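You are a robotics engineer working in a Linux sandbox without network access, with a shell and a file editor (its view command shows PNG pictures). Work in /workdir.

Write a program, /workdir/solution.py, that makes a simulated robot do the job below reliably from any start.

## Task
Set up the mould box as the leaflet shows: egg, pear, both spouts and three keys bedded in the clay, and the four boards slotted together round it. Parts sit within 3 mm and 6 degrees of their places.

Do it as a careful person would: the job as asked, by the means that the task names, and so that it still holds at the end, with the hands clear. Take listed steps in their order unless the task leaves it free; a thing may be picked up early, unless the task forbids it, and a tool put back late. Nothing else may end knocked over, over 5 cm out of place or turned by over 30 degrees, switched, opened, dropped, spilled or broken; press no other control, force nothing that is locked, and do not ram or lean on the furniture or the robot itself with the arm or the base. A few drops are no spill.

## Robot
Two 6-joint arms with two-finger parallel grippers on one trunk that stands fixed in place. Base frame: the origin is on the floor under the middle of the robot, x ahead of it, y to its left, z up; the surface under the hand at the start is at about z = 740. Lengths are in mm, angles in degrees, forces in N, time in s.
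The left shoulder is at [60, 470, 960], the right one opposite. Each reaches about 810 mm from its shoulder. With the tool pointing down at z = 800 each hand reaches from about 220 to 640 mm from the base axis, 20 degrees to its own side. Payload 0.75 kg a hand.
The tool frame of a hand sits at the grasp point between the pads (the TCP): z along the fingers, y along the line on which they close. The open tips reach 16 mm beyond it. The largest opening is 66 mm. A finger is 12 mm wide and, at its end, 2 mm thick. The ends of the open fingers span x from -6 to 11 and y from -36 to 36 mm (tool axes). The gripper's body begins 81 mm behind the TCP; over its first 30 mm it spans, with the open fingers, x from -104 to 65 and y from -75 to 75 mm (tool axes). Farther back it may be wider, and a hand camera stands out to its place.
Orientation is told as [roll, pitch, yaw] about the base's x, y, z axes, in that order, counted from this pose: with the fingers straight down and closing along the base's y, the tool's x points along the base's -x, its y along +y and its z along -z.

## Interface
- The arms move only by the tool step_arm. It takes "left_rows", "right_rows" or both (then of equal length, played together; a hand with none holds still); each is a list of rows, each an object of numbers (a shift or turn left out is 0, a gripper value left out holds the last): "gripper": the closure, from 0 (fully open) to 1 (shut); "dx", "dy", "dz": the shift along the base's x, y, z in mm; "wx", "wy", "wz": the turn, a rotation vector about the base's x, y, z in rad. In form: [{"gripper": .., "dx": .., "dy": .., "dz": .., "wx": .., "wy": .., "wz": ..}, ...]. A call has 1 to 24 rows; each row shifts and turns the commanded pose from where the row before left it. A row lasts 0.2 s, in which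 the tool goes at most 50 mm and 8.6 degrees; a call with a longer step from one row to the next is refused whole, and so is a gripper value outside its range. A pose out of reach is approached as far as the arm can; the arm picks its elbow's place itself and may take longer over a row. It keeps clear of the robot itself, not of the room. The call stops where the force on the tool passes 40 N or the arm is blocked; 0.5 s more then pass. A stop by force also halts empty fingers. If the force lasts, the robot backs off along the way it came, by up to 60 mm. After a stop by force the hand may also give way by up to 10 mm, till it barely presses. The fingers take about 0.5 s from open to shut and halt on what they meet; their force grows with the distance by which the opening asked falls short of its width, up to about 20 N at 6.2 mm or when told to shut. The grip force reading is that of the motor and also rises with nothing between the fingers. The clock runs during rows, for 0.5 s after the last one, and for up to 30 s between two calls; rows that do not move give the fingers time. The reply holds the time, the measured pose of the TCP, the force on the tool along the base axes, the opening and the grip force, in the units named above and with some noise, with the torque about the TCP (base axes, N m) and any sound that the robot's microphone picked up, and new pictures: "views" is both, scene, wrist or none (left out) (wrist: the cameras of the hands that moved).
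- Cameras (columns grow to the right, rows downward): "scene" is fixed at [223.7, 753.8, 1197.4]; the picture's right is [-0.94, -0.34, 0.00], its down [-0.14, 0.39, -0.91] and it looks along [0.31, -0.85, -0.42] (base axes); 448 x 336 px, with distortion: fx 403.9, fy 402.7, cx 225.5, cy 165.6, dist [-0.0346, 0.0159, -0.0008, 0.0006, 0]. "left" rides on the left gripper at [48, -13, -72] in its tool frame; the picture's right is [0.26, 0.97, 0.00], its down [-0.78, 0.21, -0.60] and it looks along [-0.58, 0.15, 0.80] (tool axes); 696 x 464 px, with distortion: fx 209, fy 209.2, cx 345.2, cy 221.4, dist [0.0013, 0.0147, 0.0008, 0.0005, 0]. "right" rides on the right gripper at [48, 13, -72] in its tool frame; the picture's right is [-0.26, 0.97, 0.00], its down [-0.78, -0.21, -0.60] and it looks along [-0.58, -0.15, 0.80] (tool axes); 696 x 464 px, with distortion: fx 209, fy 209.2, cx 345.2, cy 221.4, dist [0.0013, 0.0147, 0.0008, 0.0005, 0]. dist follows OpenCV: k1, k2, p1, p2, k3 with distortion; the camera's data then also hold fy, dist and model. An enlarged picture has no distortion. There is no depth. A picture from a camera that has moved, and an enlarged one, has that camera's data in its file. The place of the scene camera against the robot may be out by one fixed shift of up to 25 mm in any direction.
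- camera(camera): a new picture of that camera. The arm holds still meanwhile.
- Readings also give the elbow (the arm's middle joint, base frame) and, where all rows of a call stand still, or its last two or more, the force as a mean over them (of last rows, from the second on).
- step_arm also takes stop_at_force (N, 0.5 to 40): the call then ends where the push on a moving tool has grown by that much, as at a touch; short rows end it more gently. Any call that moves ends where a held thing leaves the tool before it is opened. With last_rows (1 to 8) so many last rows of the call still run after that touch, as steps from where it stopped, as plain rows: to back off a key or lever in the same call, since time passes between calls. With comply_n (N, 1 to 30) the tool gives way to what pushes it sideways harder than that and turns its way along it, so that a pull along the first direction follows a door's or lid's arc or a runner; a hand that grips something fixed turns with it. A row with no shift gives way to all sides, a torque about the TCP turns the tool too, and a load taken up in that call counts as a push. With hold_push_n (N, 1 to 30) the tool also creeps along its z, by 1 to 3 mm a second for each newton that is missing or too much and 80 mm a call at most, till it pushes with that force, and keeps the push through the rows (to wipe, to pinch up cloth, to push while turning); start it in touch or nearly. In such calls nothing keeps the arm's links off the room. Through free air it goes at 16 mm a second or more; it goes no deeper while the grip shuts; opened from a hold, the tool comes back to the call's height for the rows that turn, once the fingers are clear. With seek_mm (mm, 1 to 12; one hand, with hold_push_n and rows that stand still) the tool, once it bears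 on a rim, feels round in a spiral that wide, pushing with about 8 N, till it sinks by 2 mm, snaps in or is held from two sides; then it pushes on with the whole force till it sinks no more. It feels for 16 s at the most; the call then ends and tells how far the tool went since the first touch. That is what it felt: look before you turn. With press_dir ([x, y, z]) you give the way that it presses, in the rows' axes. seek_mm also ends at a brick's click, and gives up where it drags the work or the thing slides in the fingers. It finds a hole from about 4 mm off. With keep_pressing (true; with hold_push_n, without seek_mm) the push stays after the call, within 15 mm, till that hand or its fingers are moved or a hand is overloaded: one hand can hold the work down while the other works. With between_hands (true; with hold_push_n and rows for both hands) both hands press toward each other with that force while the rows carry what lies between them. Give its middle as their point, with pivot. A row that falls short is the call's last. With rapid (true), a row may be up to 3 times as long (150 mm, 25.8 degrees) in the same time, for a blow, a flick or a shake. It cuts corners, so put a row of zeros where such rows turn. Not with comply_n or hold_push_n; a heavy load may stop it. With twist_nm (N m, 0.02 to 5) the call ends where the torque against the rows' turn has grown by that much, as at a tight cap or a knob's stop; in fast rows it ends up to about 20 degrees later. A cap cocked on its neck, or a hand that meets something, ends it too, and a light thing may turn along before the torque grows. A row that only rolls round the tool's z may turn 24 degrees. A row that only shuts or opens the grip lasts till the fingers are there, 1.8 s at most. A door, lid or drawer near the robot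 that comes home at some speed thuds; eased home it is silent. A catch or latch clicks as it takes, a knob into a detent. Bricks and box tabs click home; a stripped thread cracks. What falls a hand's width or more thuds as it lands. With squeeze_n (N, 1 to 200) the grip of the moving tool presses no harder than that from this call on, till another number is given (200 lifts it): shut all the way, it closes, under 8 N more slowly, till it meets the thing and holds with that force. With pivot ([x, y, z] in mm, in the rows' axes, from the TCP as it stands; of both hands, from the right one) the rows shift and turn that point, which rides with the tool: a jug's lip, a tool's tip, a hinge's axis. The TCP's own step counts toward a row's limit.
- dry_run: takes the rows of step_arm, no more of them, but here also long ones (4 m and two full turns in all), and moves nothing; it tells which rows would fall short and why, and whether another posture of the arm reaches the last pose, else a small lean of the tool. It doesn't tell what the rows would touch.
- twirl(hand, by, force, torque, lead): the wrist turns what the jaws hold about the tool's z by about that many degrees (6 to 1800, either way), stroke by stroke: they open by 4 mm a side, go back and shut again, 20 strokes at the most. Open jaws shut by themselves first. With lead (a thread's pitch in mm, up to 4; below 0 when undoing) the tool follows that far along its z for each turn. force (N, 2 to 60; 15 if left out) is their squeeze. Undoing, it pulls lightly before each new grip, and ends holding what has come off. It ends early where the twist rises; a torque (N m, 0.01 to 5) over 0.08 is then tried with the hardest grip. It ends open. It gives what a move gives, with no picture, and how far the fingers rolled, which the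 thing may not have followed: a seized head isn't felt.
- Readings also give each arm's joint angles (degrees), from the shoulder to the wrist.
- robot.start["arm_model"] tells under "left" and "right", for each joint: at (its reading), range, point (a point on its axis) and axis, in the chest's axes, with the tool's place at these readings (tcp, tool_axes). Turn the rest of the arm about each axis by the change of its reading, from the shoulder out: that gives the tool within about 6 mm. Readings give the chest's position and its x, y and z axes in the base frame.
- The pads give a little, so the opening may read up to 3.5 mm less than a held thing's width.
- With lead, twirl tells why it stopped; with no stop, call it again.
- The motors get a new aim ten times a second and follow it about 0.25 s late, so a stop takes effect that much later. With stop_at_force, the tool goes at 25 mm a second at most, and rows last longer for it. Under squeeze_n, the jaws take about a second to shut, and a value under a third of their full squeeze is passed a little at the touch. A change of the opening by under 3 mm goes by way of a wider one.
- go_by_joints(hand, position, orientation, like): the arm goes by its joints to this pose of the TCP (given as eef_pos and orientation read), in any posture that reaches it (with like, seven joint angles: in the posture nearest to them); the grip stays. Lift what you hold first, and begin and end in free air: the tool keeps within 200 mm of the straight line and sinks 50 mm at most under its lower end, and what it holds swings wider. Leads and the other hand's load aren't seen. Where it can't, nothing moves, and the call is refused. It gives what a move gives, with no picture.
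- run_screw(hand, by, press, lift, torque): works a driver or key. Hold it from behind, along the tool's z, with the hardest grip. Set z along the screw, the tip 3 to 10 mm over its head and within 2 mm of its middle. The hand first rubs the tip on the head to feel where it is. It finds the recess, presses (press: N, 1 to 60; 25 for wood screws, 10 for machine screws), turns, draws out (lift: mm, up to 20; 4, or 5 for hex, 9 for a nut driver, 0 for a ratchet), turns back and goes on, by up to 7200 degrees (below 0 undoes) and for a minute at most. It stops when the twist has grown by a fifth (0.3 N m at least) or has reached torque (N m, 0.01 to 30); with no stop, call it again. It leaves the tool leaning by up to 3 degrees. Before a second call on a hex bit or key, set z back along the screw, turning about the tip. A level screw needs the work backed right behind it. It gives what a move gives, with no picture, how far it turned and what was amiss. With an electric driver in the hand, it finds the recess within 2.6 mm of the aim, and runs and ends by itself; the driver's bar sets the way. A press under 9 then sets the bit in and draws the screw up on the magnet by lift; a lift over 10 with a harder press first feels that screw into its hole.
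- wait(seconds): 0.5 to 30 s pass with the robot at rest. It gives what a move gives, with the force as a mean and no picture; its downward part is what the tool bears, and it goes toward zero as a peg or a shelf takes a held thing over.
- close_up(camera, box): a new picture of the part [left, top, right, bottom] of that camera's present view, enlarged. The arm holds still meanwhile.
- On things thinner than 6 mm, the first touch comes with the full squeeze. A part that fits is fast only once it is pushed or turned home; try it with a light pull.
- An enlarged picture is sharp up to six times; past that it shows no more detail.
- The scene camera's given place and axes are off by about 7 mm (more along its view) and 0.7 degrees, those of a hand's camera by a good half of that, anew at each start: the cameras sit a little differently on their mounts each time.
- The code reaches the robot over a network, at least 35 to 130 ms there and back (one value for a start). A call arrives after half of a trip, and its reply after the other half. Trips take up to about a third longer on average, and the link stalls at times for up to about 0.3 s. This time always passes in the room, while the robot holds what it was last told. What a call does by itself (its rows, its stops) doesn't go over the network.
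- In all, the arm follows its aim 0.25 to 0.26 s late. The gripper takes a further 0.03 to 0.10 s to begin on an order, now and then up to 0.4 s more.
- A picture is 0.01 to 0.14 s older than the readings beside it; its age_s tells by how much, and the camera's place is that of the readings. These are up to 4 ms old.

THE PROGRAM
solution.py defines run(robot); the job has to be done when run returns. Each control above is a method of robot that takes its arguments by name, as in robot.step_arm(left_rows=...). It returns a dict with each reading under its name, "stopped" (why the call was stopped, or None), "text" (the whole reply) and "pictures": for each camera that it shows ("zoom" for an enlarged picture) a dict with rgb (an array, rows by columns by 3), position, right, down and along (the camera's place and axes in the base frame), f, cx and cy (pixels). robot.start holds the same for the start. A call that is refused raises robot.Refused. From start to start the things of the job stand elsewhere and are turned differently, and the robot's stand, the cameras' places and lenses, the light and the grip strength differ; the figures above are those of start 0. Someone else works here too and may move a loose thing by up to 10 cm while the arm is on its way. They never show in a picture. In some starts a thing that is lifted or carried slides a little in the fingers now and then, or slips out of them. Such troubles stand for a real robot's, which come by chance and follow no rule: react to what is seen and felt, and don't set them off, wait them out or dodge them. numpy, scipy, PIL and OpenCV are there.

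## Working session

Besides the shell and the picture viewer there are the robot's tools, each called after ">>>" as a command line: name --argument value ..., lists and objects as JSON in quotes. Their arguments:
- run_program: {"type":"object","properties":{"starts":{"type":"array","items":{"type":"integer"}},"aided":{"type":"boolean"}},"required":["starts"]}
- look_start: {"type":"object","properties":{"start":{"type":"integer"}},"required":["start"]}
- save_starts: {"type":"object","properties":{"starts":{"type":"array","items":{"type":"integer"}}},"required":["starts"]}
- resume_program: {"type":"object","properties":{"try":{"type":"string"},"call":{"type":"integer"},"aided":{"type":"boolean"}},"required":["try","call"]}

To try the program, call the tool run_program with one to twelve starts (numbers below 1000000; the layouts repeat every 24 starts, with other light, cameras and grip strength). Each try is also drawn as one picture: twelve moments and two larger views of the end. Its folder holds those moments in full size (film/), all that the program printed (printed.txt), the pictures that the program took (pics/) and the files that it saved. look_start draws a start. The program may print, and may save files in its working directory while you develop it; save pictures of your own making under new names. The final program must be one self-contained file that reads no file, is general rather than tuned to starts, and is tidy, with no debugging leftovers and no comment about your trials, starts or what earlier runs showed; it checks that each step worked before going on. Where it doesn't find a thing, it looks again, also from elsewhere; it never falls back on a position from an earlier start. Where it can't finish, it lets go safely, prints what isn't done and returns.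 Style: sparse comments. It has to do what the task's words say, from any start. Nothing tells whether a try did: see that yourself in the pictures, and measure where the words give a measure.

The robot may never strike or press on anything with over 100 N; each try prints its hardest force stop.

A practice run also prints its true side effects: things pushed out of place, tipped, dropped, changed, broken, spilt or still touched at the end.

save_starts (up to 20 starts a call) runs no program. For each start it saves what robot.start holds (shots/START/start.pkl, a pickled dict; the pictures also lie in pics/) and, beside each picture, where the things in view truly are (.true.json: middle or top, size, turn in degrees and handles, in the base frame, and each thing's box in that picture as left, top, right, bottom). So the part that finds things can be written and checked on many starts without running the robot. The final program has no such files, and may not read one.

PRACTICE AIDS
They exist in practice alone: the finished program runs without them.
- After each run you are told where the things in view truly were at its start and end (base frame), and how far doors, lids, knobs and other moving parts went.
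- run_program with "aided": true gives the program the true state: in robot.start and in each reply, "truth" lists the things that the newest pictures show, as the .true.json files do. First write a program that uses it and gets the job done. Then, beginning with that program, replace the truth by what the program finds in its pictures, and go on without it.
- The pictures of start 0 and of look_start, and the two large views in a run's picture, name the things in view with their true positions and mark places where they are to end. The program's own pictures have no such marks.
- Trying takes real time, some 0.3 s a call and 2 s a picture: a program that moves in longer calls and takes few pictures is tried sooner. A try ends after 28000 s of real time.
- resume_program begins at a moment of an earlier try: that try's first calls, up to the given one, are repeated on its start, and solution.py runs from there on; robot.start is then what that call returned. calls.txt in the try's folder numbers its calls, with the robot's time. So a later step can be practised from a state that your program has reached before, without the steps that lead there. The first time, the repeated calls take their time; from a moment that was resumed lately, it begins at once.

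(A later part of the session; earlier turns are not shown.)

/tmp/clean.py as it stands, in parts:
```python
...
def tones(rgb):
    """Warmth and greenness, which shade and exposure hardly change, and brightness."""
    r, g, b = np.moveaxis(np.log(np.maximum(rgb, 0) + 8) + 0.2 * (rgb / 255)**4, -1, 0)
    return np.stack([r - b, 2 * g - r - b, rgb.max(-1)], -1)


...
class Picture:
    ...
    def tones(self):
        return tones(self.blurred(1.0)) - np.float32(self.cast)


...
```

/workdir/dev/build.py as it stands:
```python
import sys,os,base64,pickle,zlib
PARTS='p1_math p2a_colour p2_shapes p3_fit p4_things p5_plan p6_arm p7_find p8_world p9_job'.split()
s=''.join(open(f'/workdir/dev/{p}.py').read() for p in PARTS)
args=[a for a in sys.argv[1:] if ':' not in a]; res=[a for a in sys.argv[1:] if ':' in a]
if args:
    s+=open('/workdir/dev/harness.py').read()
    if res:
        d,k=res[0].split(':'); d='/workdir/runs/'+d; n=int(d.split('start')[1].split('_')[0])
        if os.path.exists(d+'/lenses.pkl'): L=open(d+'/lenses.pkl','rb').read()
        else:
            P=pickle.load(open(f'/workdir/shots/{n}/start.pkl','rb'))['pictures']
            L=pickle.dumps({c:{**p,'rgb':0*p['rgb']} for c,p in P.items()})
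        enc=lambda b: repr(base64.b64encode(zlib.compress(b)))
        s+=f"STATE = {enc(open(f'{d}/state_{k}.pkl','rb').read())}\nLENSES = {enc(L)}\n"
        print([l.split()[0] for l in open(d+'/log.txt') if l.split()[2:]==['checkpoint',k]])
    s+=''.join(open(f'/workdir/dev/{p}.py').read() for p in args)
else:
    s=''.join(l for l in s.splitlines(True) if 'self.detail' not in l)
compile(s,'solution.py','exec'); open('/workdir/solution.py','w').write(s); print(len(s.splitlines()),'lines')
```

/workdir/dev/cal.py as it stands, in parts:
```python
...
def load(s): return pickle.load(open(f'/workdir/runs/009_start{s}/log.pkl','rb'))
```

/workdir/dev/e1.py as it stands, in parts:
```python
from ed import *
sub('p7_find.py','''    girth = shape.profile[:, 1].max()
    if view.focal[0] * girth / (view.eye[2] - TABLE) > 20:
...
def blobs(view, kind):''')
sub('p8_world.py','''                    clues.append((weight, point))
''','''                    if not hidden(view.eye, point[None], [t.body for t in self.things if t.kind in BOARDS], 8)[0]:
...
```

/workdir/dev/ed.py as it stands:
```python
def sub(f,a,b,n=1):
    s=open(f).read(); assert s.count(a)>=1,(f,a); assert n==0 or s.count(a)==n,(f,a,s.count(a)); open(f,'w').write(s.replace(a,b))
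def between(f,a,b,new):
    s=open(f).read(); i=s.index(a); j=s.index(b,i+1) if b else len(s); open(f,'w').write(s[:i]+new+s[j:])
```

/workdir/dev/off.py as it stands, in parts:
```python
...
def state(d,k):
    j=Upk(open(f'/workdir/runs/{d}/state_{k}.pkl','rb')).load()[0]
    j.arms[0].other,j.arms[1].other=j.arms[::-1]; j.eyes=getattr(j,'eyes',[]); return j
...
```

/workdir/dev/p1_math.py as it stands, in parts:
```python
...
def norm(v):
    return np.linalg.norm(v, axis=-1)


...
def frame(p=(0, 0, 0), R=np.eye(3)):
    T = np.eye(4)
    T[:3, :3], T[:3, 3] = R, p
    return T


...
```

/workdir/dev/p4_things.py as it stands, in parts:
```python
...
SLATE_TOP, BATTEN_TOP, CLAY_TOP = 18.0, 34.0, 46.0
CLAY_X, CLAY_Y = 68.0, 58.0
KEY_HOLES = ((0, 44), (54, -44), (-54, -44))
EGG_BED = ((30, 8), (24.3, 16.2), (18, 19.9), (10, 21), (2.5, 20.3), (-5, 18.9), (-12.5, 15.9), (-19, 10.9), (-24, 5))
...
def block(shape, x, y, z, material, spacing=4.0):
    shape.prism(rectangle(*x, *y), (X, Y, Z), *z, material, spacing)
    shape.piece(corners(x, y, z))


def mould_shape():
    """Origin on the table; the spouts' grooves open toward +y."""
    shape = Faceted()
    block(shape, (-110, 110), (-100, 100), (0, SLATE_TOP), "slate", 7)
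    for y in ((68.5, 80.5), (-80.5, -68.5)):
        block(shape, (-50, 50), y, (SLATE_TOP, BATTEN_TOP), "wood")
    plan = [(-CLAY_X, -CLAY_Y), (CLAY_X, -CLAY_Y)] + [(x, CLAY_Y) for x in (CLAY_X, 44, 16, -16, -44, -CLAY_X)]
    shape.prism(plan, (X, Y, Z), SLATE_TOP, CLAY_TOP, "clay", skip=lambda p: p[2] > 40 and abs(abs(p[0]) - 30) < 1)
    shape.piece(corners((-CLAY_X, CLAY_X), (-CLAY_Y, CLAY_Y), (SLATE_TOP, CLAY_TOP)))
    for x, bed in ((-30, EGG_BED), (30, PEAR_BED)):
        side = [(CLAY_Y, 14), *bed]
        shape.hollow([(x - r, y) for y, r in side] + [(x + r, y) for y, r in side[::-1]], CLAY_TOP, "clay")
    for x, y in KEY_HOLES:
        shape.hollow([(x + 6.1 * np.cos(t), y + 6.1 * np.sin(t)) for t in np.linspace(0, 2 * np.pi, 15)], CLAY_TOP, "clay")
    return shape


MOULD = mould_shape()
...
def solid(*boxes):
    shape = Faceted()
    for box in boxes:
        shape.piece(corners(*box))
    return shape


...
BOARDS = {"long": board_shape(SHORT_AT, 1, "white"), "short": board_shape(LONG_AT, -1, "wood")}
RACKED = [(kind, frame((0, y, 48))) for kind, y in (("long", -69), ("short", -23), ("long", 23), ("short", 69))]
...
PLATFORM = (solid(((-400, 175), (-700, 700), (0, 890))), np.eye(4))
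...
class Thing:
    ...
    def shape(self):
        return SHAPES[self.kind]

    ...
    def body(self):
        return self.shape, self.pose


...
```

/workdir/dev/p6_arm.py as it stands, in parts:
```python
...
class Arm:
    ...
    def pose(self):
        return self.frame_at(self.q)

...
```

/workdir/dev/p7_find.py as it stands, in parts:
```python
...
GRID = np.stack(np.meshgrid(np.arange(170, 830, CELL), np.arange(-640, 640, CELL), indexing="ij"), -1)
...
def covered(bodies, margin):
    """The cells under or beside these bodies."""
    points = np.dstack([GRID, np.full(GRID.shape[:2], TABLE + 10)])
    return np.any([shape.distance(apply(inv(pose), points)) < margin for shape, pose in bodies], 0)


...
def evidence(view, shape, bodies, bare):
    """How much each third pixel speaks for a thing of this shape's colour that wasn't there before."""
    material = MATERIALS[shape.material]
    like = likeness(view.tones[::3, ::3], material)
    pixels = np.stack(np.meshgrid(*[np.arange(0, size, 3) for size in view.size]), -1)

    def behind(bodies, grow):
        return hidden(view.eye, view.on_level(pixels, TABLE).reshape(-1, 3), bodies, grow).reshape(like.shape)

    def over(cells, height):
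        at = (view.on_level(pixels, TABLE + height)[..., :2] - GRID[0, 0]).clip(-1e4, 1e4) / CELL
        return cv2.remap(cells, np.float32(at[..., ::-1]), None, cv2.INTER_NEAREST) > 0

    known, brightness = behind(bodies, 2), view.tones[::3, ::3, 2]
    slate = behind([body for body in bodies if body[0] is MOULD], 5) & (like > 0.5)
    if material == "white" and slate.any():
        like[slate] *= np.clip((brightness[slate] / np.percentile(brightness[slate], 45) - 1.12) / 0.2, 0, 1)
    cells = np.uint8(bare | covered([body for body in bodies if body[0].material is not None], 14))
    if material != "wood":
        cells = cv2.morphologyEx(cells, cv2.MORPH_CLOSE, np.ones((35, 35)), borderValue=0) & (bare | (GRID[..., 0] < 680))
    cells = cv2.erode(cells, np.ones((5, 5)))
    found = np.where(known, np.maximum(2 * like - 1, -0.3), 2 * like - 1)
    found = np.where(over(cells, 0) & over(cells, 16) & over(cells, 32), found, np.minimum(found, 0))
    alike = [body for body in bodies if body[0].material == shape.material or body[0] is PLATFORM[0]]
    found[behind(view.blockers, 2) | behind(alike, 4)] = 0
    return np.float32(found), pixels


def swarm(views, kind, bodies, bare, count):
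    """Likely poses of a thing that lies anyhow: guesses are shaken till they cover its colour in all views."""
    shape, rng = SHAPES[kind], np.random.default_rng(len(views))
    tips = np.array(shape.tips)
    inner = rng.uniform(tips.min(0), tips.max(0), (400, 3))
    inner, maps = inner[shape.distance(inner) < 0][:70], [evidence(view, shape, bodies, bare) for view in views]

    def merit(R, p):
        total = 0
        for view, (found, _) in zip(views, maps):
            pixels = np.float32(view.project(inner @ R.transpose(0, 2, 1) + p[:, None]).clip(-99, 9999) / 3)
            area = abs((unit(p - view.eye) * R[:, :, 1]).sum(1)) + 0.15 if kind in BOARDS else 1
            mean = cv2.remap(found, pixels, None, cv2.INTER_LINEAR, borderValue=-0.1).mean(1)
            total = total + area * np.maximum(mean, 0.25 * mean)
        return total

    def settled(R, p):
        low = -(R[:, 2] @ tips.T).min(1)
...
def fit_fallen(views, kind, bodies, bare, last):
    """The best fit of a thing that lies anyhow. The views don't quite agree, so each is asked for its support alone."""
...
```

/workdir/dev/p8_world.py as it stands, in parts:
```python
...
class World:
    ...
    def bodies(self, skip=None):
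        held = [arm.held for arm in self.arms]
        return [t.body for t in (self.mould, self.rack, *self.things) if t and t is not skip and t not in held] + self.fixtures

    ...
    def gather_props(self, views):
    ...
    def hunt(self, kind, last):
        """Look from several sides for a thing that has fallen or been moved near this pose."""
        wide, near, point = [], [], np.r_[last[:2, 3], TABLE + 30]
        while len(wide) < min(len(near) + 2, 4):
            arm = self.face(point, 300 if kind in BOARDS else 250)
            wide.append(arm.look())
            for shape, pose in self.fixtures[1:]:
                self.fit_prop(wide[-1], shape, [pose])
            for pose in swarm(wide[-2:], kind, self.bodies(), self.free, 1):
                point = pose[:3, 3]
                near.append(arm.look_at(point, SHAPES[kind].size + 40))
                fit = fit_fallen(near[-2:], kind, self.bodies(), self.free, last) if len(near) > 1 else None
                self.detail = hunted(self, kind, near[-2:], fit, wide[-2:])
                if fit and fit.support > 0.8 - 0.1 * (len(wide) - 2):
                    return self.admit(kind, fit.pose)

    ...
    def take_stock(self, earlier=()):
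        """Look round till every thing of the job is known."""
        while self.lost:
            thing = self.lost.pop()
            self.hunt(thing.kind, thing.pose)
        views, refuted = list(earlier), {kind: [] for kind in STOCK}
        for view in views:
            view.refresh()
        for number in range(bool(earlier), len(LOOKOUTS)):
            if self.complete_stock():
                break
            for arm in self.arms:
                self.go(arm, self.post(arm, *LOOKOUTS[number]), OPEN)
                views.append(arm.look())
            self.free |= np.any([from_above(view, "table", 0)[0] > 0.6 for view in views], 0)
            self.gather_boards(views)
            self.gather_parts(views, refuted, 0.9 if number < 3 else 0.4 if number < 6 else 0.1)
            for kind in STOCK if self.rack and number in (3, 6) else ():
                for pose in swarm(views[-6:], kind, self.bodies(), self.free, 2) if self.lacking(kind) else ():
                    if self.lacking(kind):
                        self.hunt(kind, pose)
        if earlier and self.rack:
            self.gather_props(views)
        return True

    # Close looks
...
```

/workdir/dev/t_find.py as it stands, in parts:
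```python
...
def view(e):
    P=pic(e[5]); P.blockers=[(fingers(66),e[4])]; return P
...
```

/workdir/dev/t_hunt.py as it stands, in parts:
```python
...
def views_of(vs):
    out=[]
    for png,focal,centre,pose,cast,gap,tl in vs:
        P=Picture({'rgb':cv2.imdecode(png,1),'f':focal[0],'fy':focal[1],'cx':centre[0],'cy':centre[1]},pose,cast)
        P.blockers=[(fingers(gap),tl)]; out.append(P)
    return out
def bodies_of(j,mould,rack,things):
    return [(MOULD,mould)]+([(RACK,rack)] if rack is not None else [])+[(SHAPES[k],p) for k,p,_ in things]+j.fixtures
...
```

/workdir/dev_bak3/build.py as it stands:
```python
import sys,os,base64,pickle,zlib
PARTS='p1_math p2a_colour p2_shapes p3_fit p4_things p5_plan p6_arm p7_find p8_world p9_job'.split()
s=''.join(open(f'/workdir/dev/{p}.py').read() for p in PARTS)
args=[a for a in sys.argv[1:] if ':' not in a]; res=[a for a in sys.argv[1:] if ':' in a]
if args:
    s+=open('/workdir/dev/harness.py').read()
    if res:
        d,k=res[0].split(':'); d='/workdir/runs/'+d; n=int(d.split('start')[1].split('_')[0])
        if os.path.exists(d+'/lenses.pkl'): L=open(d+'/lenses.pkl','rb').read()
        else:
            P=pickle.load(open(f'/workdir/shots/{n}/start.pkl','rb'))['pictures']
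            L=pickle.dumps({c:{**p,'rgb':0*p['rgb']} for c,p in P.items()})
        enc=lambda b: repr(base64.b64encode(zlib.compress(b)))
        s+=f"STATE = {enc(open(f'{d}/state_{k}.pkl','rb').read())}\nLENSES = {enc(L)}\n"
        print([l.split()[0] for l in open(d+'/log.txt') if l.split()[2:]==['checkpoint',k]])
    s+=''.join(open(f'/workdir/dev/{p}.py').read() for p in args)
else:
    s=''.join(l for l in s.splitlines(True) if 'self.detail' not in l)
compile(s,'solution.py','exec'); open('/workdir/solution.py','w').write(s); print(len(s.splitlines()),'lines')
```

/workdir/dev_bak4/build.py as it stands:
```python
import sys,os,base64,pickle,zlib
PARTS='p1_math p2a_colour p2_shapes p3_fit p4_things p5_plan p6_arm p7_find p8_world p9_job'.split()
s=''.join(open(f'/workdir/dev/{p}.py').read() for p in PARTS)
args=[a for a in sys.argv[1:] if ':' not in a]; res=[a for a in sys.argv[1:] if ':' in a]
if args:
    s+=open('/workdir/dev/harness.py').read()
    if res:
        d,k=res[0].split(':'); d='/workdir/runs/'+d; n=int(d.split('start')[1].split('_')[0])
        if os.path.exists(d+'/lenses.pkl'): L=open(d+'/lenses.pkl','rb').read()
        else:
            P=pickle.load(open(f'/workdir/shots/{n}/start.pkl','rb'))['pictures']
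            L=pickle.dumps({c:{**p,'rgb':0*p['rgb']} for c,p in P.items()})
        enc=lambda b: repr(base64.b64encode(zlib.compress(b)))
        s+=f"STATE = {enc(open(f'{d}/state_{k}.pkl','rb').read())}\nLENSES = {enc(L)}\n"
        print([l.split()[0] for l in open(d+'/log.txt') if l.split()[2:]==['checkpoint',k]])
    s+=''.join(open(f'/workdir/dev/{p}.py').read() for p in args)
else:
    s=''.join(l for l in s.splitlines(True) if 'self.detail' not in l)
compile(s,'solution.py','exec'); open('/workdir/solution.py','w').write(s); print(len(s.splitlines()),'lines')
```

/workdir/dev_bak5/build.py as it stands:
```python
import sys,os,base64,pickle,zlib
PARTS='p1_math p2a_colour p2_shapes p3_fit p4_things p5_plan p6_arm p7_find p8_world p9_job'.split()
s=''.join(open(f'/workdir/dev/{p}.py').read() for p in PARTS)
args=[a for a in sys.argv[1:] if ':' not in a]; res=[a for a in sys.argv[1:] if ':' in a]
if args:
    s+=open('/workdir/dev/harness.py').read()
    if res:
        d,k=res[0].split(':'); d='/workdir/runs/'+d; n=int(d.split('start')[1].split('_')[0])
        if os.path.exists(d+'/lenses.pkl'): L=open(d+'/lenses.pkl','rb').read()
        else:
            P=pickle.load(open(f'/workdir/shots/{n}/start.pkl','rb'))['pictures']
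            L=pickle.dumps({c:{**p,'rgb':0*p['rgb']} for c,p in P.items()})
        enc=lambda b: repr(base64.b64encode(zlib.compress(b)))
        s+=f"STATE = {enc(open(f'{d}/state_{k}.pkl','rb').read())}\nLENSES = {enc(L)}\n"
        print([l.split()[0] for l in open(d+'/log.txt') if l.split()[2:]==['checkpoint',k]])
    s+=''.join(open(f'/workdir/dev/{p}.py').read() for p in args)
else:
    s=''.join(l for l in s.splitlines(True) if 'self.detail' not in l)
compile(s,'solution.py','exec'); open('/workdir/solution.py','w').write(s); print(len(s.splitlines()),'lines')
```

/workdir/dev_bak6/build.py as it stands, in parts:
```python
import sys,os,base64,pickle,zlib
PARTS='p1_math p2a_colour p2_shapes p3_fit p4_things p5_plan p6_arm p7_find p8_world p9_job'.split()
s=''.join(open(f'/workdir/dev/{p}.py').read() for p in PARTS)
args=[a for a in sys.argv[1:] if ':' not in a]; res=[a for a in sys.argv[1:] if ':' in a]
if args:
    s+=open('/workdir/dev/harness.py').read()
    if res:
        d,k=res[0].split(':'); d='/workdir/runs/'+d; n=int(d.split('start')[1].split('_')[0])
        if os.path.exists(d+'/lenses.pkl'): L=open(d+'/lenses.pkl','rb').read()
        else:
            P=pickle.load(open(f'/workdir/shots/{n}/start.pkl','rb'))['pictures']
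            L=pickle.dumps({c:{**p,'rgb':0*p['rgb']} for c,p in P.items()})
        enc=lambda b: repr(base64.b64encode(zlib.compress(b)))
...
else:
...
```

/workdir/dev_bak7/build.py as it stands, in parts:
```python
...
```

View /workdir/v/a.png

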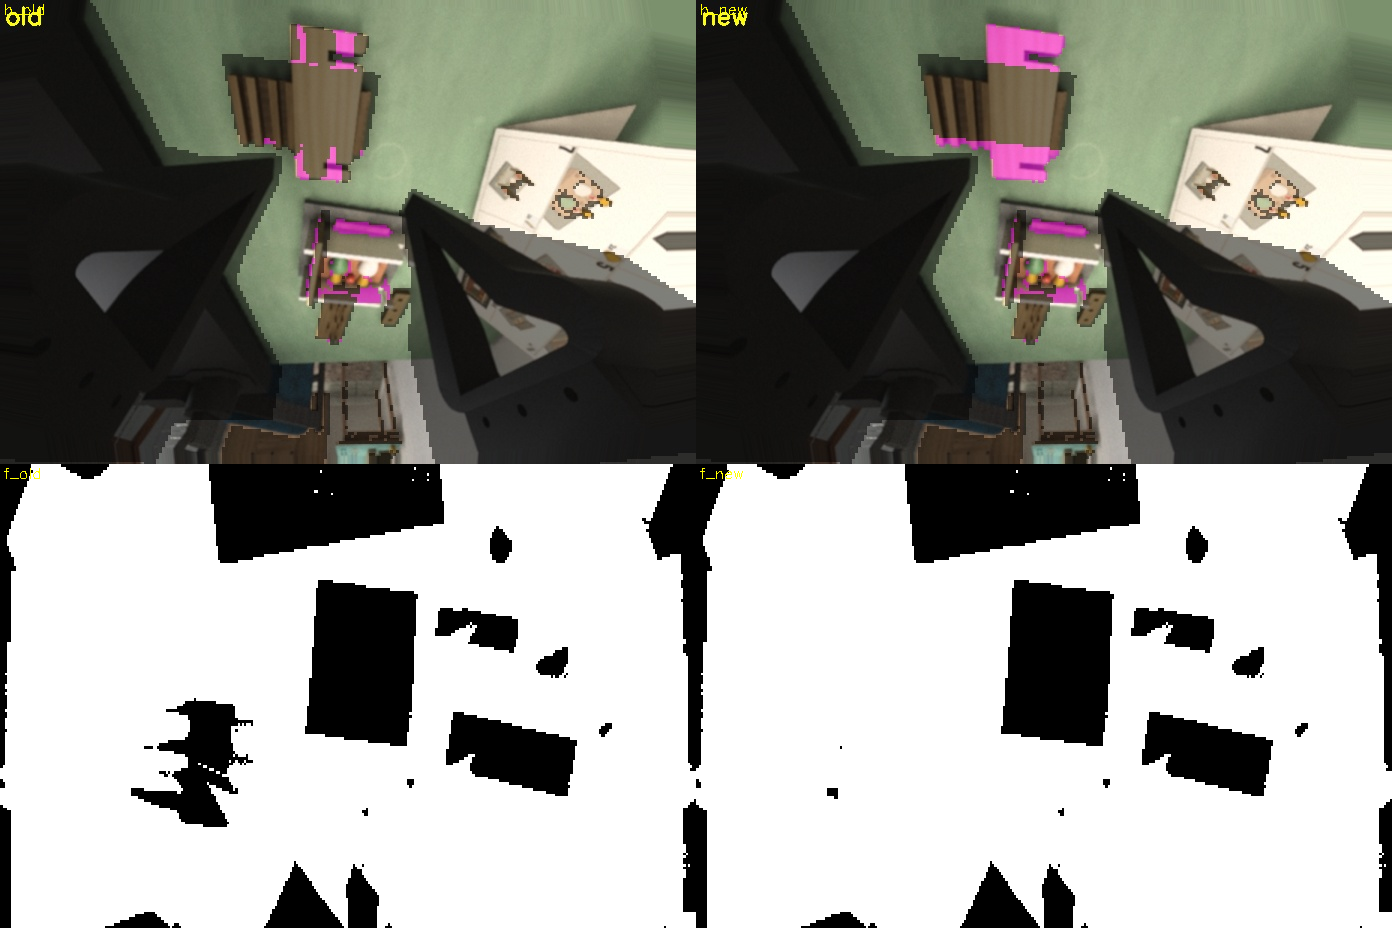

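```bash
cd /workdir/dev; cat > /tmp/e.py <<'EOF'
from ed import *
sub('p4_things.py','''    for y in ((68.5, 80.5), (-80.5, -68.5)):
        block(shape, (-50, 50), y, (SLATE_TOP, BATTEN_TOP), "wood")
''','''    for batten in BATTENS:
        block(shape, *batten, "wood")
''')
sub('p4_things.py','''KEY_HOLES = (''','''BATTENS = [((-50, 50), y, (SLATE_TOP, BATTEN_TOP)) for y in ((68.5, 80.5), (-80.5, -68.5))]
KEY_HOLES = (''')
between('p7_find.py','    known, brightness = behind(bodies, 2)','    return np.float32(found), pixels','''    known, brightness = behind(bodies, 2), view.tones[::3, ::3, 2]
    mould = [body for body in bodies if body[0] is MOULD]
    alike = [body for body in bodies if body[0].material == shape.material or body[0] is PLATFORM[0]]
    slate = behind(mould, 5) & (like > 0.5)
    if material == "white" and slate.any():
        like[slate] *= np.clip((brightness[slate] / np.percentile(brightness[slate], 45) - 1.12) / 0.2, 0, 1)
    if material == "wood":
        alike += [(solid(*BATTENS), pose) for _, pose in mould]
    cells = cv2.morphologyEx(np.uint8(bare), cv2.MORPH_CLOSE, np.ones((5, 5) if material == "wood" else (35, 35)), borderValue=0)
    cells = cv2.erode(cells & (bare | (GRID[..., 0] < 680)), np.ones((5, 5)))
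    found = np.where(known, np.clip(2 * like - 1, -0.3, 0.6 if material == "wood" else 1), 2 * like - 1)
    found = np.where(over(cells, 0) & over(cells, 16) & over(cells, 32), found, np.minimum(found, 0))
    found[behind(view.blockers, 2) | behind(alike, 4)] = 0
''')
sub('p7_find.py','def swarm(views, kind, bodies, bare, count):','def swarm(views, kind, bodies, bare, count, last=None):')
sub('p7_find.py','''        return total

    def settled''','''        return total if last is None else total / (1 + (norm(p[:, :2] - last[:2, 3]) / 300)**2 * (total > 0))

    def settled''')
sub('p8_world.py',"swarm(wide[-2:], kind, self.bodies(), self.free, 1)","swarm(wide[-2:], kind, self.bodies(), self.free, 1, last)")
sub('p8_world.py','''            self.gather_props(views)
        return True''','''            self.gather_props(views)
        self.free |= covered(self.bodies(), 18)
        return True''')
EOF
PYTHONPATH=. python3 /tmp/e.py; sed -n '/^def evidence/,/^def swarm/p' p7_find.py
cat > t_hunt3.py <<'EOF'
from t_hunt import *
import glob
for f in sorted(glob.glob('/workdir/runs/03*/hunts.pkl')):
    d=f.split('/')[-2]
    if not os.path.exists(f'/workdir/runs/{d}/state_a.pkl'): continue
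    try: j=state(d,'a')
    except Exception as e: print(d,'skip'); continue
    free=j.free|covered(j.bodies(),18)
    for kind,n,vs,mould,rack,things,truth,mt,*wide in pickle.load(open(f,'rb')):
        B=bodies_of(j,mould,rack,things); placed=[p[:3,3] for k,p,_ in things if k==kind]
        tr=[np.array(t['centre']) for t in truth or [] if all(norm(np.array(t['centre'])-p)>20 for p in placed)]
        if not tr: print(d,n,kind,'no truth'); continue
        last=frame(tr[0]+[30,30,50]); out=''
        if wide:
            P=swarm(views_of(wide[0]),kind,B,free,1,last); out='wide %s'%[round(norm(p[:3,3]-tr[0])) for p in P]
        fit=fit_fallen(views_of(vs),kind,B,free,last)
        print(d,n,kind,out,'near',fit and (round(fit.support,2),round(norm(fit.pose[:3,3]-tr[0]),1)),flush=True)
EOF
timeout 570 python3 t_hunt3.py
```

```text
def evidence(view, shape, bodies, bare):
    """How much each third pixel speaks for a thing of this shape's colour that wasn't there before."""
    material = MATERIALS[shape.material]
    like = likeness(view.tones[::3, ::3], material)
    pixels = np.stack(np.meshgrid(*[np.arange(0, size, 3) for size in view.size]), -1)

    def behind(bodies, grow):
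        return hidden(view.eye, view.on_level(pixels, TABLE).reshape(-1, 3), bodies, grow).reshape(like.shape)

    def over(cells, height):
        at = (view.on_level(pixels, TABLE + height)[..., :2] - GRID[0, 0]).clip(-1e4, 1e4) / CELL
        return cv2.remap(cells, np.float32(at[..., ::-1]), None, cv2.INTER_NEAREST) > 0

    known, brightness = behind(bodies, 2), view.tones[::3, ::3, 2]
    mould = [body for body in bodies if body[0] is MOULD]
    alike = [body for body in bodies if body[0].material == shape.material or body[0] is PLATFORM[0]]
    slate = behind(mould, 5) & (like > 0.5)
    if material == "white" and slate.any():
        like[slate] *= np.clip((brightness[slate] / np.percentile(brightness[slate], 45) - 1.12) / 0.2, 0, 1)
    if material == "wood":
        alike += [(solid(*BATTENS), pose) for _, pose in mould]
    cells = cv2.morphologyEx(np.uint8(bare), cv2.MORPH_CLOSE, np.ones((5, 5) if material == "wood" else (35, 35)), borderValue=0)
    cells = cv2.erode(cells & (bare | (GRID[..., 0] < 680)), np.ones((5, 5)))
    found = np.where(known, np.clip(2 * like - 1, -0.3, 0.6 if material == "wood" else 1), 2 * like - 1)
    found = np.where(over(cells, 0) & over(cells, 16) & over(cells, 32), found, np.minimum(found, 0))
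    found[behind(view.blockers, 2) | behind(alike, 4)] = 0
    return np.float32(found), pixels


def swarm(views, kind, bodies, bare, count, last=None):
030_start25 93 egg wide [30] near (np.float64(0.99), np.float64(2.3))
030_start25 168 pear wide [17] near (np.float64(0.98), np.float64(4.4))
030_start25 206 pear wide [9] near (np.float64(0.91), np.float64(3.6))
030_start25 222 pear wide [17] near (np.float64(0.76), np.float64(7.4))
030_start25 225 pear wide [19] near (np.float64(0.7), np.float64(3.9))
030_start25 255 spout wide [8] near (np.float64(0.99), np.float64(2.2))
030_start25 320 spout wide [5] near (np.float64(0.96), np.float64(1.9))
030_start25 323 spout wide [5] near (np.float64(0.95), np.float64(1.3))
030_start25 326 spout wide [4] near (np.float64(1.0), np.float64(0.9))
030_start25 363 spout wide [7] near (np.float64(1.0), np.float64(1.4))
030_start25 366 spout wide [5] near (np.float64(1.0), np.float64(2.3))
030_start25 383 spout wide [3] near (np.float64(0.91), np.float64(1.8))
030_start25 405 spout wide [7] near (np.float64(0.99), np.float64(3.7))
030_start25 469 key wide [5] near (np.float64(0.98), np.float64(3.2))
030_start25 493 key wide [2] near (np.float64(0.97), np.float64(2.3))
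030_start25 520 key wide [7] near (np.float64(0.84), np.float64(2.9))
030_start25 570 key wide [3] near (np.float64(1.0), np.float64(2.9))
030_start3 92 egg wide [9] near None
030_start3 99 egg wide [9] near None
030_start3 102 egg wide [87] near (np.float64(0.28), np.float64(212.4))
030_start3 180 pear wide [18] near (np.float64(0.82), np.float64(1.6))
030_start3 206 spout wide [7] near (np.float64(1.0), np.float64(1.1))
030_start3 293 spout wide [6] near (np.float64(1.0), np.float64(2.6))
030_start3 378 key wide [4] near (np.float64(0.92), np.float64(2.7))
030_start3 428 key wide [5] near (np.float64(0.92), np.float64(1.1))
030_start3 439 key wide [4] near (np.float64(0.84), np.float64(2.0))
030_start3 501 key wide [4] near (np.float64(0.79), np.float64(0.6))
030_start3 504 key wide [5] near (np.float64(0.89), np.float64(2.3))
030_start3 515 key wide [4] near (np.float64(0.83), np.float64(1.4))
030_start3 532 key wide [3] near (np.float64(0.83), np.float64(1.1))
030_start3 551 key wide [4] near (np.float64(0.9), np.float64(3.0))
030_start30 101 egg wide [10] near (np.float64(0.76), np.float64(11.8))
030_start30 104 egg wide [8] near None
030_start30 107 egg wide [9] near None
030_start30 171 pear wide [20] near (np.float64(0.86), np.float64(3.0))
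030_start30 199 spout wide [17] near (np.float64(0.84), np.float64(8.3))
030_start30 269 spout wide [9] near (np.float64(1.0), np.float64(5.5))
030_start30 325 key wide [4] near (np.float64(0.86), np.float64(4.3))
030_start30 387 key wide [4] near (np.float64(0.88), np.float64(5.6))
030_start30 438 key wide [5] near (np.float64(0.92), np.float64(3.7))
030_start46 137 egg wide [2] near (np.float64(0.97), np.float64(2.3))
030_start46 187 pear wide [12] near (np.float64(0.95), np.float64(2.3))
030_start46 235 spout wide [5] near (np.float64(0.96), np.float64(1.7))
030_start46 299 spout wide [2] near (np.float64(0.97), np.float64(3.7))
031_start35 420 long wide [13] near (np.float64(0.74), np.float64(6.2))
031_start35 423 long wide [19] near (np.float64(0.75), np.float64(6.1))
031_start35 426 long wide [22] near None
031_start35 449 long wide [] near None
031_start35 452 long wide [34] near None
031_start35 455 long wide [] near None
031_start35 461 long wide [] near None
031_start35 464 long wide [] near None
031_start35 467 long wide [] near None
031_start35 491 long wide [] near None
031_start35 494 long wide [] near None
031_start35 497 long wide [] near None
031_start35 503 long wide [] near None
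031_start35 506 long wide [] near None
031_start35 509 long wide [54] near None
031_start35 535 long wide [] near None
031_start35 538 long wide [] near None
031_start35 541 long wide [] near None
031_start35 547 long wide [] near None
031_start35 550 long wide [] near None
031_start35 553 long wide [] near None
031_start35 577 long wide [] near None
031_start35 580 long wide [] near None
031_start35 583 long wide [] near None
031_start35 589 long wide [33] near None
031_start35 592 long wide [] near None
031_start35 595 long wide [] near None
031_start48 129 pear wide [5] near (np.float64(0.92), np.float64(3.0))
031_start48 146 pear wide [8] near (np.float64(0.89), np.float64(3.0))
031_start48 183 pear wide [3] near (np.float64(0.85), np.float64(3.4))
031_start53 163 spout wide [5] near (np.float64(0.95), np.float64(4.1))
033_start103 68 key wide [6] near (np.float64(0.88), np.float64(8.9))
033_start106 67 key wide [4] near (np.float64(0.78), np.float64(5.3))
033_start106 70 key wide [3] near (np.float64(0.89), np.float64(3.1))
033_start106 267 key wide [4] near (np.float64(0.93), np.float64(6.0))
033_start106 343 key wide [4] near (np.float64(0.94), np.float64(3.8))
033_start106 350 key wide [3] near (np.float64(0.93), np.float64(5.0))
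033_start106 357 key wide [4] near (np.float64(0.91), np.float64(9.6))
033_start106 364 key wide [5] near (np.float64(0.9), np.float64(4.1))
033_start106 371 key wide [3] near (np.float64(0.95), np.float64(5.1))
033_start106 378 key wide [4] near (np.float64(0.91), np.float64(6.2))
033_start107 382 long wide [6] near (np.float64(0.96), np.float64(6.9))
033_start99 989 long wide [6] near (np.float64(0.85), np.float64(6.6))
035_start108 525 short wide [9] near (np.float64(0.95), np.float64(4.4))
035_start114 259 key wide [10] near (np.float64(0.98), np.float64(9.4))
035_start117 403 long wide [28] near (np.float64(0.91), np.float64(9.0))
035_start99 437 long wide [6] near (np.float64(0.88), np.float64(1.8))
037_start118 281 key wide [8] near (np.float64(0.82), np.float64(4.9))
037_start122 64 key wide [2] near (np.float64(0.83), np.float64(3.5))
037_start123 116 pear wide [14] near (np.float64(0.97), np.float64(2.9))
037_start123 274 key wide [4] near (np.float64(0.96), np.float64(5.3))
037_start129 273 key wide [5] near (np.float64(0.72), np.float64(6.4))
037_start129 278 key wide [7] near (np.float64(0.72), np.float64(5.8))
037_start131 292 key wide [7] near (np.float64(0.76), np.float64(6.8))
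037_start131 295 key wide [7] near (np.float64(0.81), np.float64(8.1))
038_start142 489 short wide [11] near (np.float64(0.32), np.float64(332.3))
038_start142 492 short wide [] near None
038_start142 496 short wide [] near None
038_start148 66 key wide [134] near (np.float64(0.91), np.float64(134.7))
038_start148 72 key wide [7] near (np.float64(0.85), np.float64(6.8))
038_start149 630 short wide [17] near (np.float64(0.77), np.float64(5.0))
038_start149 633 short wide [7] near (np.float64(0.72), np.float64(4.5))
038_start149 636 short wide [11] near (np.float64(0.77), np.float64(5.6))
```

```bash
cd /workdir; cat > dev/x_free.py <<'EOF'
_begin = begin
def begin(robot):
    job = _begin(robot)
    job.free |= covered(job.bodies() + [(BOARDS[k], job.rack_home @ p) for k, p in RACKED], 18)
    return job
EOF
python3 dev/build.py 038_start142:10 x_free x_all; ./L 038_start149 "plan|lower|set |TROUBLE|hunt|slid|refit|deliv|draw|pressed|truth|watch" 330 999 210
```

```text
['469']
2470 lines
333 561 truth: est-true [-0.1 3.2 -0.1] est [ 0.9 75.2 112.9] tilt 1
339 572 truth: est-true [-0.1 2.7 -0.6] est [ -1.1 74.7 108.4] tilt 1
346 584 lower False miss ([0.1, 0.7, 0.4], (0.5590166310948446)) [-1.1 -0. 1.8] [-0.6 1. 1.7] [-0.9 0.1 -0.8] [-1.8 1.8 -2.4] [-3.1 4.4 -1.6] [-0.2 5. 4.2] [1. 2.8 9.3] F [-5.1 2.8 4. ]
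349 587 truth: est-true [ 0.3 3.9 -0.6] est [ -0.7 74.9 108.4] tilt 0
352 590 truth: est-true [ 0.1 3.3 -0.9] est [ -0.9 74.3 108.1] tilt 1
359 602 lower False miss ([-0.4, 0.6, 0.1], (0.5845273191731503)) [-1. -0.6 -0.4] [-0.7 0.7 1.8] [-0.8 0.7 1.4] [-2.7 2. -2.7] [-3.4 4.6 -1.7] [0.7 4.2 5.5] [2.7 2.6 9.2] F [-1.8 0.7 3.3]
362 606 truth: est-true [-0.2 3.3 -0.7] est [ -0.2 75.3 109.3] tilt 1
368 616 truth: est-true [-0.5 3.1 -0.4] est [-2.5 75.1 99.6] tilt 2
375 627 lower False miss ([0.4, 1. , -8.4], (1.409500548954961)) [0. 1. 1.8] [-0.6 0.1 -2.8] [-0.3 -0. -1.8] [-2.8 2.6 -3. ] [-3.8 5. -1.2] [-2. 4.2 4.3] [0.9 5. 9.2] F [-1. 0.5 2.8]
376 630 TROUBLE the long doesn't go into its place
377 633 delivery station 6 of 26 raised 0.00 at [296.6 11.7 817.2] lean 37 to -121 camx -120
384 649 lower True miss None [ 0.8 0.9 -0.2] [1.9 1.1 3.1] F [-0.1 1.4 4.9]
391 656 set 2 spout True 0.98 off [-0.4 0.8 -0.4] turn 0.41 2
391 656 truth: est-true [-1.4 -0.2 0.6] est [-30.4 44.8 45.6] tilt 22
395 659 set 3 spout True 0.96 off [-0.5 1.4 -0.3] turn 0.70 2
395 659 truth: est-true [-1.5 0.4 0.7] est [29.5 45.4 45.7] tilt 21
395 659 === plan 7 long left cost 6.86 1 at [297. 7.8 811.5] lean 35 to -120 camx -120
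397 663 refit support 0.84 649.79
397 663 refit long [291. -2.6 780.1]
403 674 delivery station 0 of 1 raised 0.00 at [526.3 7. 828.9] lean 35 to -90 camx -90
406 684 watch 3.96 339.81 [ 346.4 62. -264.1] at [ 212.7 -58.1 1010.6] lean 15 to -30 camx -149
408 684 truth: est-true [-1.7 3.8 -0.8] est [ -0.7 78.8 112.2] tilt 1
413 692 truth: est-true [-1.5 3. -0.2] est [ 0.5 74. 108.8] tilt 1
421 705 lower True miss ([-0.7, -0.9, 0.8], (0.1919177883916453)) [-0.1 -0.8 0.3] [ 0.4 -0. 1.7] [ 0.4 -0.5 2.6] [-1.8 1.6 -2.2] [-3.3 4.6 -0.7] [-0.8 3.3 4.1] [0.8 1.9 4.9] [-0.8 1.6 1.7] F [-0.8 0.9 0.1]
426 710 set 7 long True 0.75 off [-0.8 0.6 -0.1] turn 0.30 2
426 710 truth: est-true [-0.8 0.9 -0.1] est [-0.8 63.9 57.9] tilt 0
426 710 === plan 8 long left cost 0.49 1 at [484. 263.9 822.8] lean 14 to -77 camx -77
429 720 refit support 0.76 557.76
429 720 refit long [486.2 257.5 789. ]
436 732 delivery station 0 of 1 raised 0.00 at [399.2 2.5 830.7] lean 14 to -93 camx -90
438 742 watch 4.85 279.97 [ 343.5 137.8 -238. ] at [ 147.7 -118.5 988.3] lean 15 to 30 camx -150
440 742 truth: est-true [1.4 0.3 1.5] est [ 2.4 -75.7 113.5] tilt 0
444 748 truth: est-true [0.8 0.7 1.5] est [ -0.2 -74.3 107.5] tilt 0
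451 760 lower False miss ([0.2, -0. , -0.5], (0.10323107044324667)) [0.5 0. 0.2] [ 0.8 -0.2 -0.3] [ 0.7 -0.8 0. ] [ 0.9 -2.1 0.1] [ 1.3 -3.5 -1. ] [ 2.7 -1.7 6. ] [ 4.1 0.7 10.7] F [ 1.1 -1. 10.6]
454 763 truth: est-true [1.4 0.4 1. ] est [ -1.6 -73.6 106. ] tilt 1
458 769 truth: est-true [0.4 0.1 1.3] est [ -0.6 -73.9 108.3] tilt 1
465 781 lower False miss ([0.7, 0.3, 0.3], (0.4443584964382046)) [-0.3 -0.5 -0.4] [-0.4 -0.5 -0.1] [-0.4 -0.4 -0.3] [ 0.8 -2.4 -0.1] [ 1.4 -2.7 -0.5] [ 2.7 -1.4 6. ] [ 3.9 0.6 10.9] F [ 2.4 -0.7 10.1]
468 785 truth: est-true [0.9 0.1 1.2] est [ -0.1 -74.9 101.2] tilt 1
472 791 truth: est-true [1.1 0.7 1.7] est [ -1.9 -74.3 107.7] tilt 0
480 805 lower True miss ([0. , 0.1, -0.3], (0.06949630338811928)) [ 0.3 -0.4 0.1] [-0. -0.7 0.1] [-0.1 -1.1 0.3] [ 1. -2.5 0.1] [ 0.7 -3.1 -0.7] [ 2.5 -1.9 5.9] [ 1.6 -0.5 3.8] [ 0.1 -0.4 1.1] F [0.7 1.5 2.7]
485 810 set 8 long None 0.71 off [-3.3 -0.1 0.9] turn 0.19 2
485 810 truth: est-true [0.7 0.6 0.9] est [ -3.3 -63.4 58.9] tilt 0
489 821 set 8 long False 0.77 off [-5.1 -0.5 0.8] turn 0.20 2
489 821 truth: est-true [-1.1 0.3 0.8] est [ -5.1 -63.7 58.8] tilt 0
489 821 === plan 8 long right cost 0.33 1 at [397.8 -7.5 833.7] lean 14 to 90 camx 90
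491 825 refit support 0.83 378.01
491 825 refit long [399.1 -0.7 800.3]
497 836 delivery station 0 of 1 raised 0.00 at [398.4 -11.6 832.3] lean 14 to 104 camx 90
499 842 watch 4.50 283.84 [ 317.5 -166.8 -254.9] at [ 166.2 134.7 1004.7] lean 15 to -60 camx 151
501 842 truth: est-true [-0.5 0. 2. ] est [ 1.5 -79. 111. ] tilt 2
506 850 truth: est-true [-0.2 -0.3 1.5] est [ 0.8 -74.3 107.5] tilt 0
514 864 lower True miss ([0.3, -0.6, -0.5], (0.3886231321321973)) [-0.1 0.3 0.8] [-0. -0.4 -0.4] [-0.5 -0.1 0.4] [-0.3 -1.1 0.3] [-1.2 -2.6 -0.2] [-1.2 -1.8 0.8] [ 1.6 -0.6 -2. ] [ 2.8 -0.1 1.1] F [-4.4 -5.7 2.
519 869 set 8 long None 0.81 off [ 3. -0.1 1. ] turn 0.24 2
519 869 truth: est-true [0. 0.7 1. ] est [ 3. -63.3 59. ] tilt 0
523 878 set 8 long False 0.83 off [3.2 0.1 0.3] turn 0.31 2
523 878 truth: est-true [0.2 0.9 0.3] est [ 3.2 -63.1 58.3] tilt 0
523 878 === plan 8 long right cost 0.45 1 at [400.2 -9.5 834.5] lean 14 to 90 camx -90
526 889 refit support 0.80 420.92
526 889 refit long [400.1 -7.6 799.7]
533 902 delivery station 0 of 1 raised 0.00 at [400. -6.5 835.7] lean 13 to 92 camx -90
535 908 watch 4.76 282.26 [ 343.5 -137.8 -238. ] at [147.5 114.6 992.9] lean 15 to -30 camx 150
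537 908 truth: est-true [0.4 0.4 1.8] est [ 2.4 -75.6 112.8] tilt 1
541 914 truth: est-true [-0.6 -0.3 1.5] est [ -0.6 -74.3 108.5] tilt 0
549 928 lower True miss ([0.2, 0.4, 0.5], (0.36582230546384453)) [-0.8 0.4 2.3] [-0.8 -0.1 1.7] [-0. -0.9 0.2] [-0.7 -1.5 1.4] [-1. -2.6 0.6] [-2. -2.2 1.5] [-2.2 -0.6 3.5] [-1.7 -0.5 1.9] F [0.5 1.7 1.6]
554 933 set 8 long True 0.80 off [ 0.4 -0.4 1.2] turn 0.42 2
554 933 truth: est-true [0.4 0.4 1.2] est [ 0.4 -63.6 59.2] tilt 0
554 933 === plan 9 short left cost 5.32 27 at [441.9 244.4 824. ] lean 0 to 0 camx 103
557 946 refit support 0.77 440.64
557 946 refit short [440.6 245.9 788. ]
563 960 delivery station 13 of 27 raised 0.00 at [295.5 17.6 815.4] lean 0 to 16 camx 120
570 976 lower True miss None [-0.2 0.9 0.1] [1. 0.9 2.1] F [0.1 1.6 5.4]
573 981 === plan 9 short right cost 0.32 1 at [298.2 13.1 814.8] lean 14 to 120 camx 120
577 993 refit support 0.88 570.91
577 993 refit short [296.4 16.4 781.1]
583 1004 delivery station 0 of 1 raised 0.00 at [455.2 -77.7 830. ] lean 13 to 0 camx 0
587 1022 watch 3.99 341.26 [ 12.9 -361.5 -250.6] at [ 458.7 262.3 1016.9] lean 15 to -60 camx 74
589 1022 truth: est-true [ 0.2 0.5 -0.3] est [ 74.2 -0.5 143.7] tilt 0
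593 1028 truth: est-true [0.5 0.6 0.2] est [ 72.5 -1.4 147.2] tilt 1
605 1048 lower True miss ([-0.5, 0.3, 1.2], (0.3769545745793064)) [-0.6 0. 1.6] [-0.5 -0.3 0.1] [0.2 0.1 1. ] [-0.6 0.9 0.9] [-0.4 0.3 -0.1] [0.5 0.5 1.1] [0.1 0.2 0.3] [ 0.2 -0.2 0.8] [-0.2 -0.5 0.1] [ 0.3 -0.
610 1053 set 9 short True 0.87 off [-0.3 0.1 0.1] turn 0.36 2
610 1053 truth: est-true [-0. 1.1 0.1] est [73. 0.1 58.1] tilt 0
610 1053 === plan 10 short left cost 0.34 1 at [528.5 273.6 822.8] lean 14 to -77 camx -77
615 1073 refit support 0.78 476.71
615 1073 refit short [529.6 268.5 788.5]
622 1085 delivery station 0 of 1 raised 0.00 at [453.4 68.5 831. ] lean 14 to -3 camx 0
623 1088 TROUBLE the left arm stopped: stopped in row 10 (left hand): the held thing left the tool; the commanded pose is now the measured one
627 1091 hunt first short
630 1095 hunt short 2 0.77 1513.89 [490.3 290.9 773.8] y [-0.01, 0.0, -1.0] z [-0.98, -0.21, 0.01] truth [[467.0, -77.0, 798.0], 0), [495.0, 290.0, 772.0], 90)]
633 1105 hunt short 2 0.13 999.44 [524.6 235.5 853.7] y [1.0, -0.09, -0.01] z [0.0, -0.06, 1.0] truth [[467.0, -77.0, 798.0], 0), [495.0, 290.0, 772.0], 90)]
636 1112 hunt short 2 0.78 1516.52 [490.3 290.7 774.9] y [-0.0, -0.01, -1.0] z [-0.98, -0.21, 0.0] truth [[467.0, -77.0, 798.0], 0), [495.0, 290.0, 772.0], 90)]
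636 1112 === plan 10 short left cost 28.19 27 at [518.9 218.8 786.9] lean 50 to 11 camx -167
638 1125 refit support 0.79 592.88
638 1125 refit short [489.4 290.2 772.1]
644 1136 delivery station 1 of 27 raised 0.00 at [258. 120.8 767.4] lean 40 to 90 camx 90
650 1151 lower True miss None [ 0.4 0.7 -0.2] [1. 0.4 2.9] F [-2.9 5.2 6. ]
653 1156 === plan 10 short left cost 0.34 1 at [340.8 131.2 814.8] lean 14 to 180 camx -180
655 1161 refit support 0.85 561.26
655 1161 refit short [334.9 130.4 780.4]
661 1172 delivery station 0 of 1 raised 0.00 at [455.9 68.5 830. ] lean 14 to -2 camx 0
665 1188 watch 3.98 339.73 [ 12.9 361.5 -250.6] at [ 455.9 -268.7 1013. ] lean 15 to 60 camx -74
667 1188 truth: est-true [-0.6 0.4 0.7] est [-73.6 -1.6 137.7] tilt 1
671 1193 truth: est-true [0. 0.1 1.2] est [-72. 0.1 147.2] tilt 1
683 1214 lower True miss ([0.5, -0.4, 1.2], (0.2435618314197072)) [ 0.4 -0.5 -0.5] [ 0.3 -0.4 0.3] [ 0.3 -1. -0.3] [ 0.5 -0.4 0.4] [-0.2 -0. -0.3] [-0.5 -0.6 -0.1] [-0.8 0.2 0.3] [-0.9 -0.7 -0.5] [-0.6 -0.1 -0.
688 1219 set 10 short True 0.85 off [ 0.2 0.2 -0.1] turn 0.17 2
688 1219 truth: est-true [-0.1 0.2 -0.1] est [-73.1 0.2 57.9] tilt 0
692 1227 set 7 long True 0.85 off [-0.5 0.1 0.2] turn 0.43 2
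692 1227 truth: est-true [-0.5 0.4 0.2] est [-0.5 63.4 58.2] tilt 0
692 1227 set 9 short True 0.78 off [0.3 0.1 0. ] turn 0.81 2
692 1227 truth: est-true [0.6 1.1 0. ] est [73.6 0.1 58. ] tilt 0
692 1227 set 8 long True 0.81 off [0.1 0. 0.1] turn 0.21 2
692 1227 truth: est-true [0.1 0.8 0.1] est [ 0.1 -63.2 58.1] tilt 0
693 1227 set 0 egg True 0.94 off [-1. 0.1 1.6] turn 1.31 2
693 1227 truth: est-true [-1. 1.1 1.6] est [-31. 3.1 47.6] tilt 18
694 1227 set 1 pear True 0.85 off [-1.4 -0.4 1. ] turn 1.48 2
694 1227 truth: est-true [-1.4 0.6 1. ] est [28.6 0.6 47. ] tilt 27
695 1227 set 3 spout True 0.89 off [-1.1 0.3 -0.1] turn 0.83 2
695 1227 truth: est-true [-1.1 0.3 0.9] est [28.9 44.3 45.9] tilt 21
696 1227 set 2 spout True 0.61 off [ 1.4 10.8 0.1] turn 0.19 2
696 1227 truth: est-true [ 1.4 10.8 1.1] est [-28.6 54.8 46.1] tilt 22
697 1227 set 4 key True 1.00 off [-1.4 -0.6 0.8] turn 2.07 2
697 1227 truth: est-true [-1.4 0.4 0.8] est [-1.4 43.4 50.8] tilt 0
698 1227 set 6 key True 0.99 off [-1.7 0.3 -2.4] turn 1.84 2
698 1227 truth: est-true [-0.7 0.3 -2.4] est [-55.7 -43.7 47.6] tilt 0
699 1227 set 5 key True 0.98 off [-2.8 -0.2 1.9] turn 1.43 2
699 1227 truth: est-true [-1.8 0.8 1.9] est [ 51.2 -44.2 51.9] tilt 0
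699 1227 set 10 short True 0.80 off [ 0.3 0.4 -0. ] turn 0.25 2
699 1227 truth: est-true [ 0. 0.4 -0. ] est [-73. 0.4 58. ] tilt 0
```

>>> resume_program --try "038_start142" --call 469 --aided true

```text
start 142: the program ran to its end; ended at 1058 s after 113 calls; force stops 0; side effects: none; picture: runs/039_start142/film.png
truly, at the start (base frame, mm): mould board middle [541.0, -27.0, 763.0], turned 174.0 degrees; clay egg middle [695.0, -276.0, 759.0], turned 167.0 degrees; pouring spout middle [435.0, -275.0, 774.0], turned -101.0 degrees; clay pear middle [539.0, -367.0, 757.0], turned -177.0 degrees; pouring spout middle [414.0, -383.0, 774.0], turned -101.0 degrees; mould key middle [336.0, -33.0, 753.0], turned -23.0 degrees; mould key middle [448.0, -463.0, 753.0], turned 138.0 degrees; mould key middle [376.0, -114.0, 753.0], turned 47.0 degrees; long board middle [336.0, 260.0, 788.0], turned -97.0 degrees; short board middle [381.0, 255.0, 788.0], turned -97.0 degrees; long board middle [427.0, 249.0, 788.0], turned -97.0 degrees; short board middle [473.0, 244.0, 788.0], turned -97.0 degrees; model rest middle [417.0, -297.0, 755.0], turned -101.0 degrees; board rack middle [404.0, 252.0, 754.0], turned -97.0 degrees; key block middle [591.0, -235.0, 748.0], turned -99.0 degrees
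truly, at the end (base frame, mm): mould board middle [473.0, 0.0, 763.0], turned 169.0 degrees; clay egg middle [502.0, -9.0, 786.0], turned -22.0 degrees; clay pear middle [443.0, 5.0, 787.0], turned 169.0 degrees; mould key middle [429.0, 54.0, 790.0], turned -3.0 degrees; mould key middle [534.0, 33.0, 790.0], turned 76.0 degrees; long board middle [459.0, -62.0, 798.0], turned -12.0 degrees; short board middle [400.0, 15.0, 798.0], turned -102.0 degrees; long board middle [485.0, 62.0, 798.0], turned -12.0 degrees; short board middle [544.0, -15.0, 798.0], turned -102.0 degrees; model rest middle [416.0, -299.0, 755.0], turned -101.0 degrees
Trying again: the left arm stopped: stopped in row 8 (left hand): the held thing left the tool; the commanded pose is now the measured one
Trying again: no clear way for the left hand
DONE []
582 1058.1 31 cpu 26 MB 278
```

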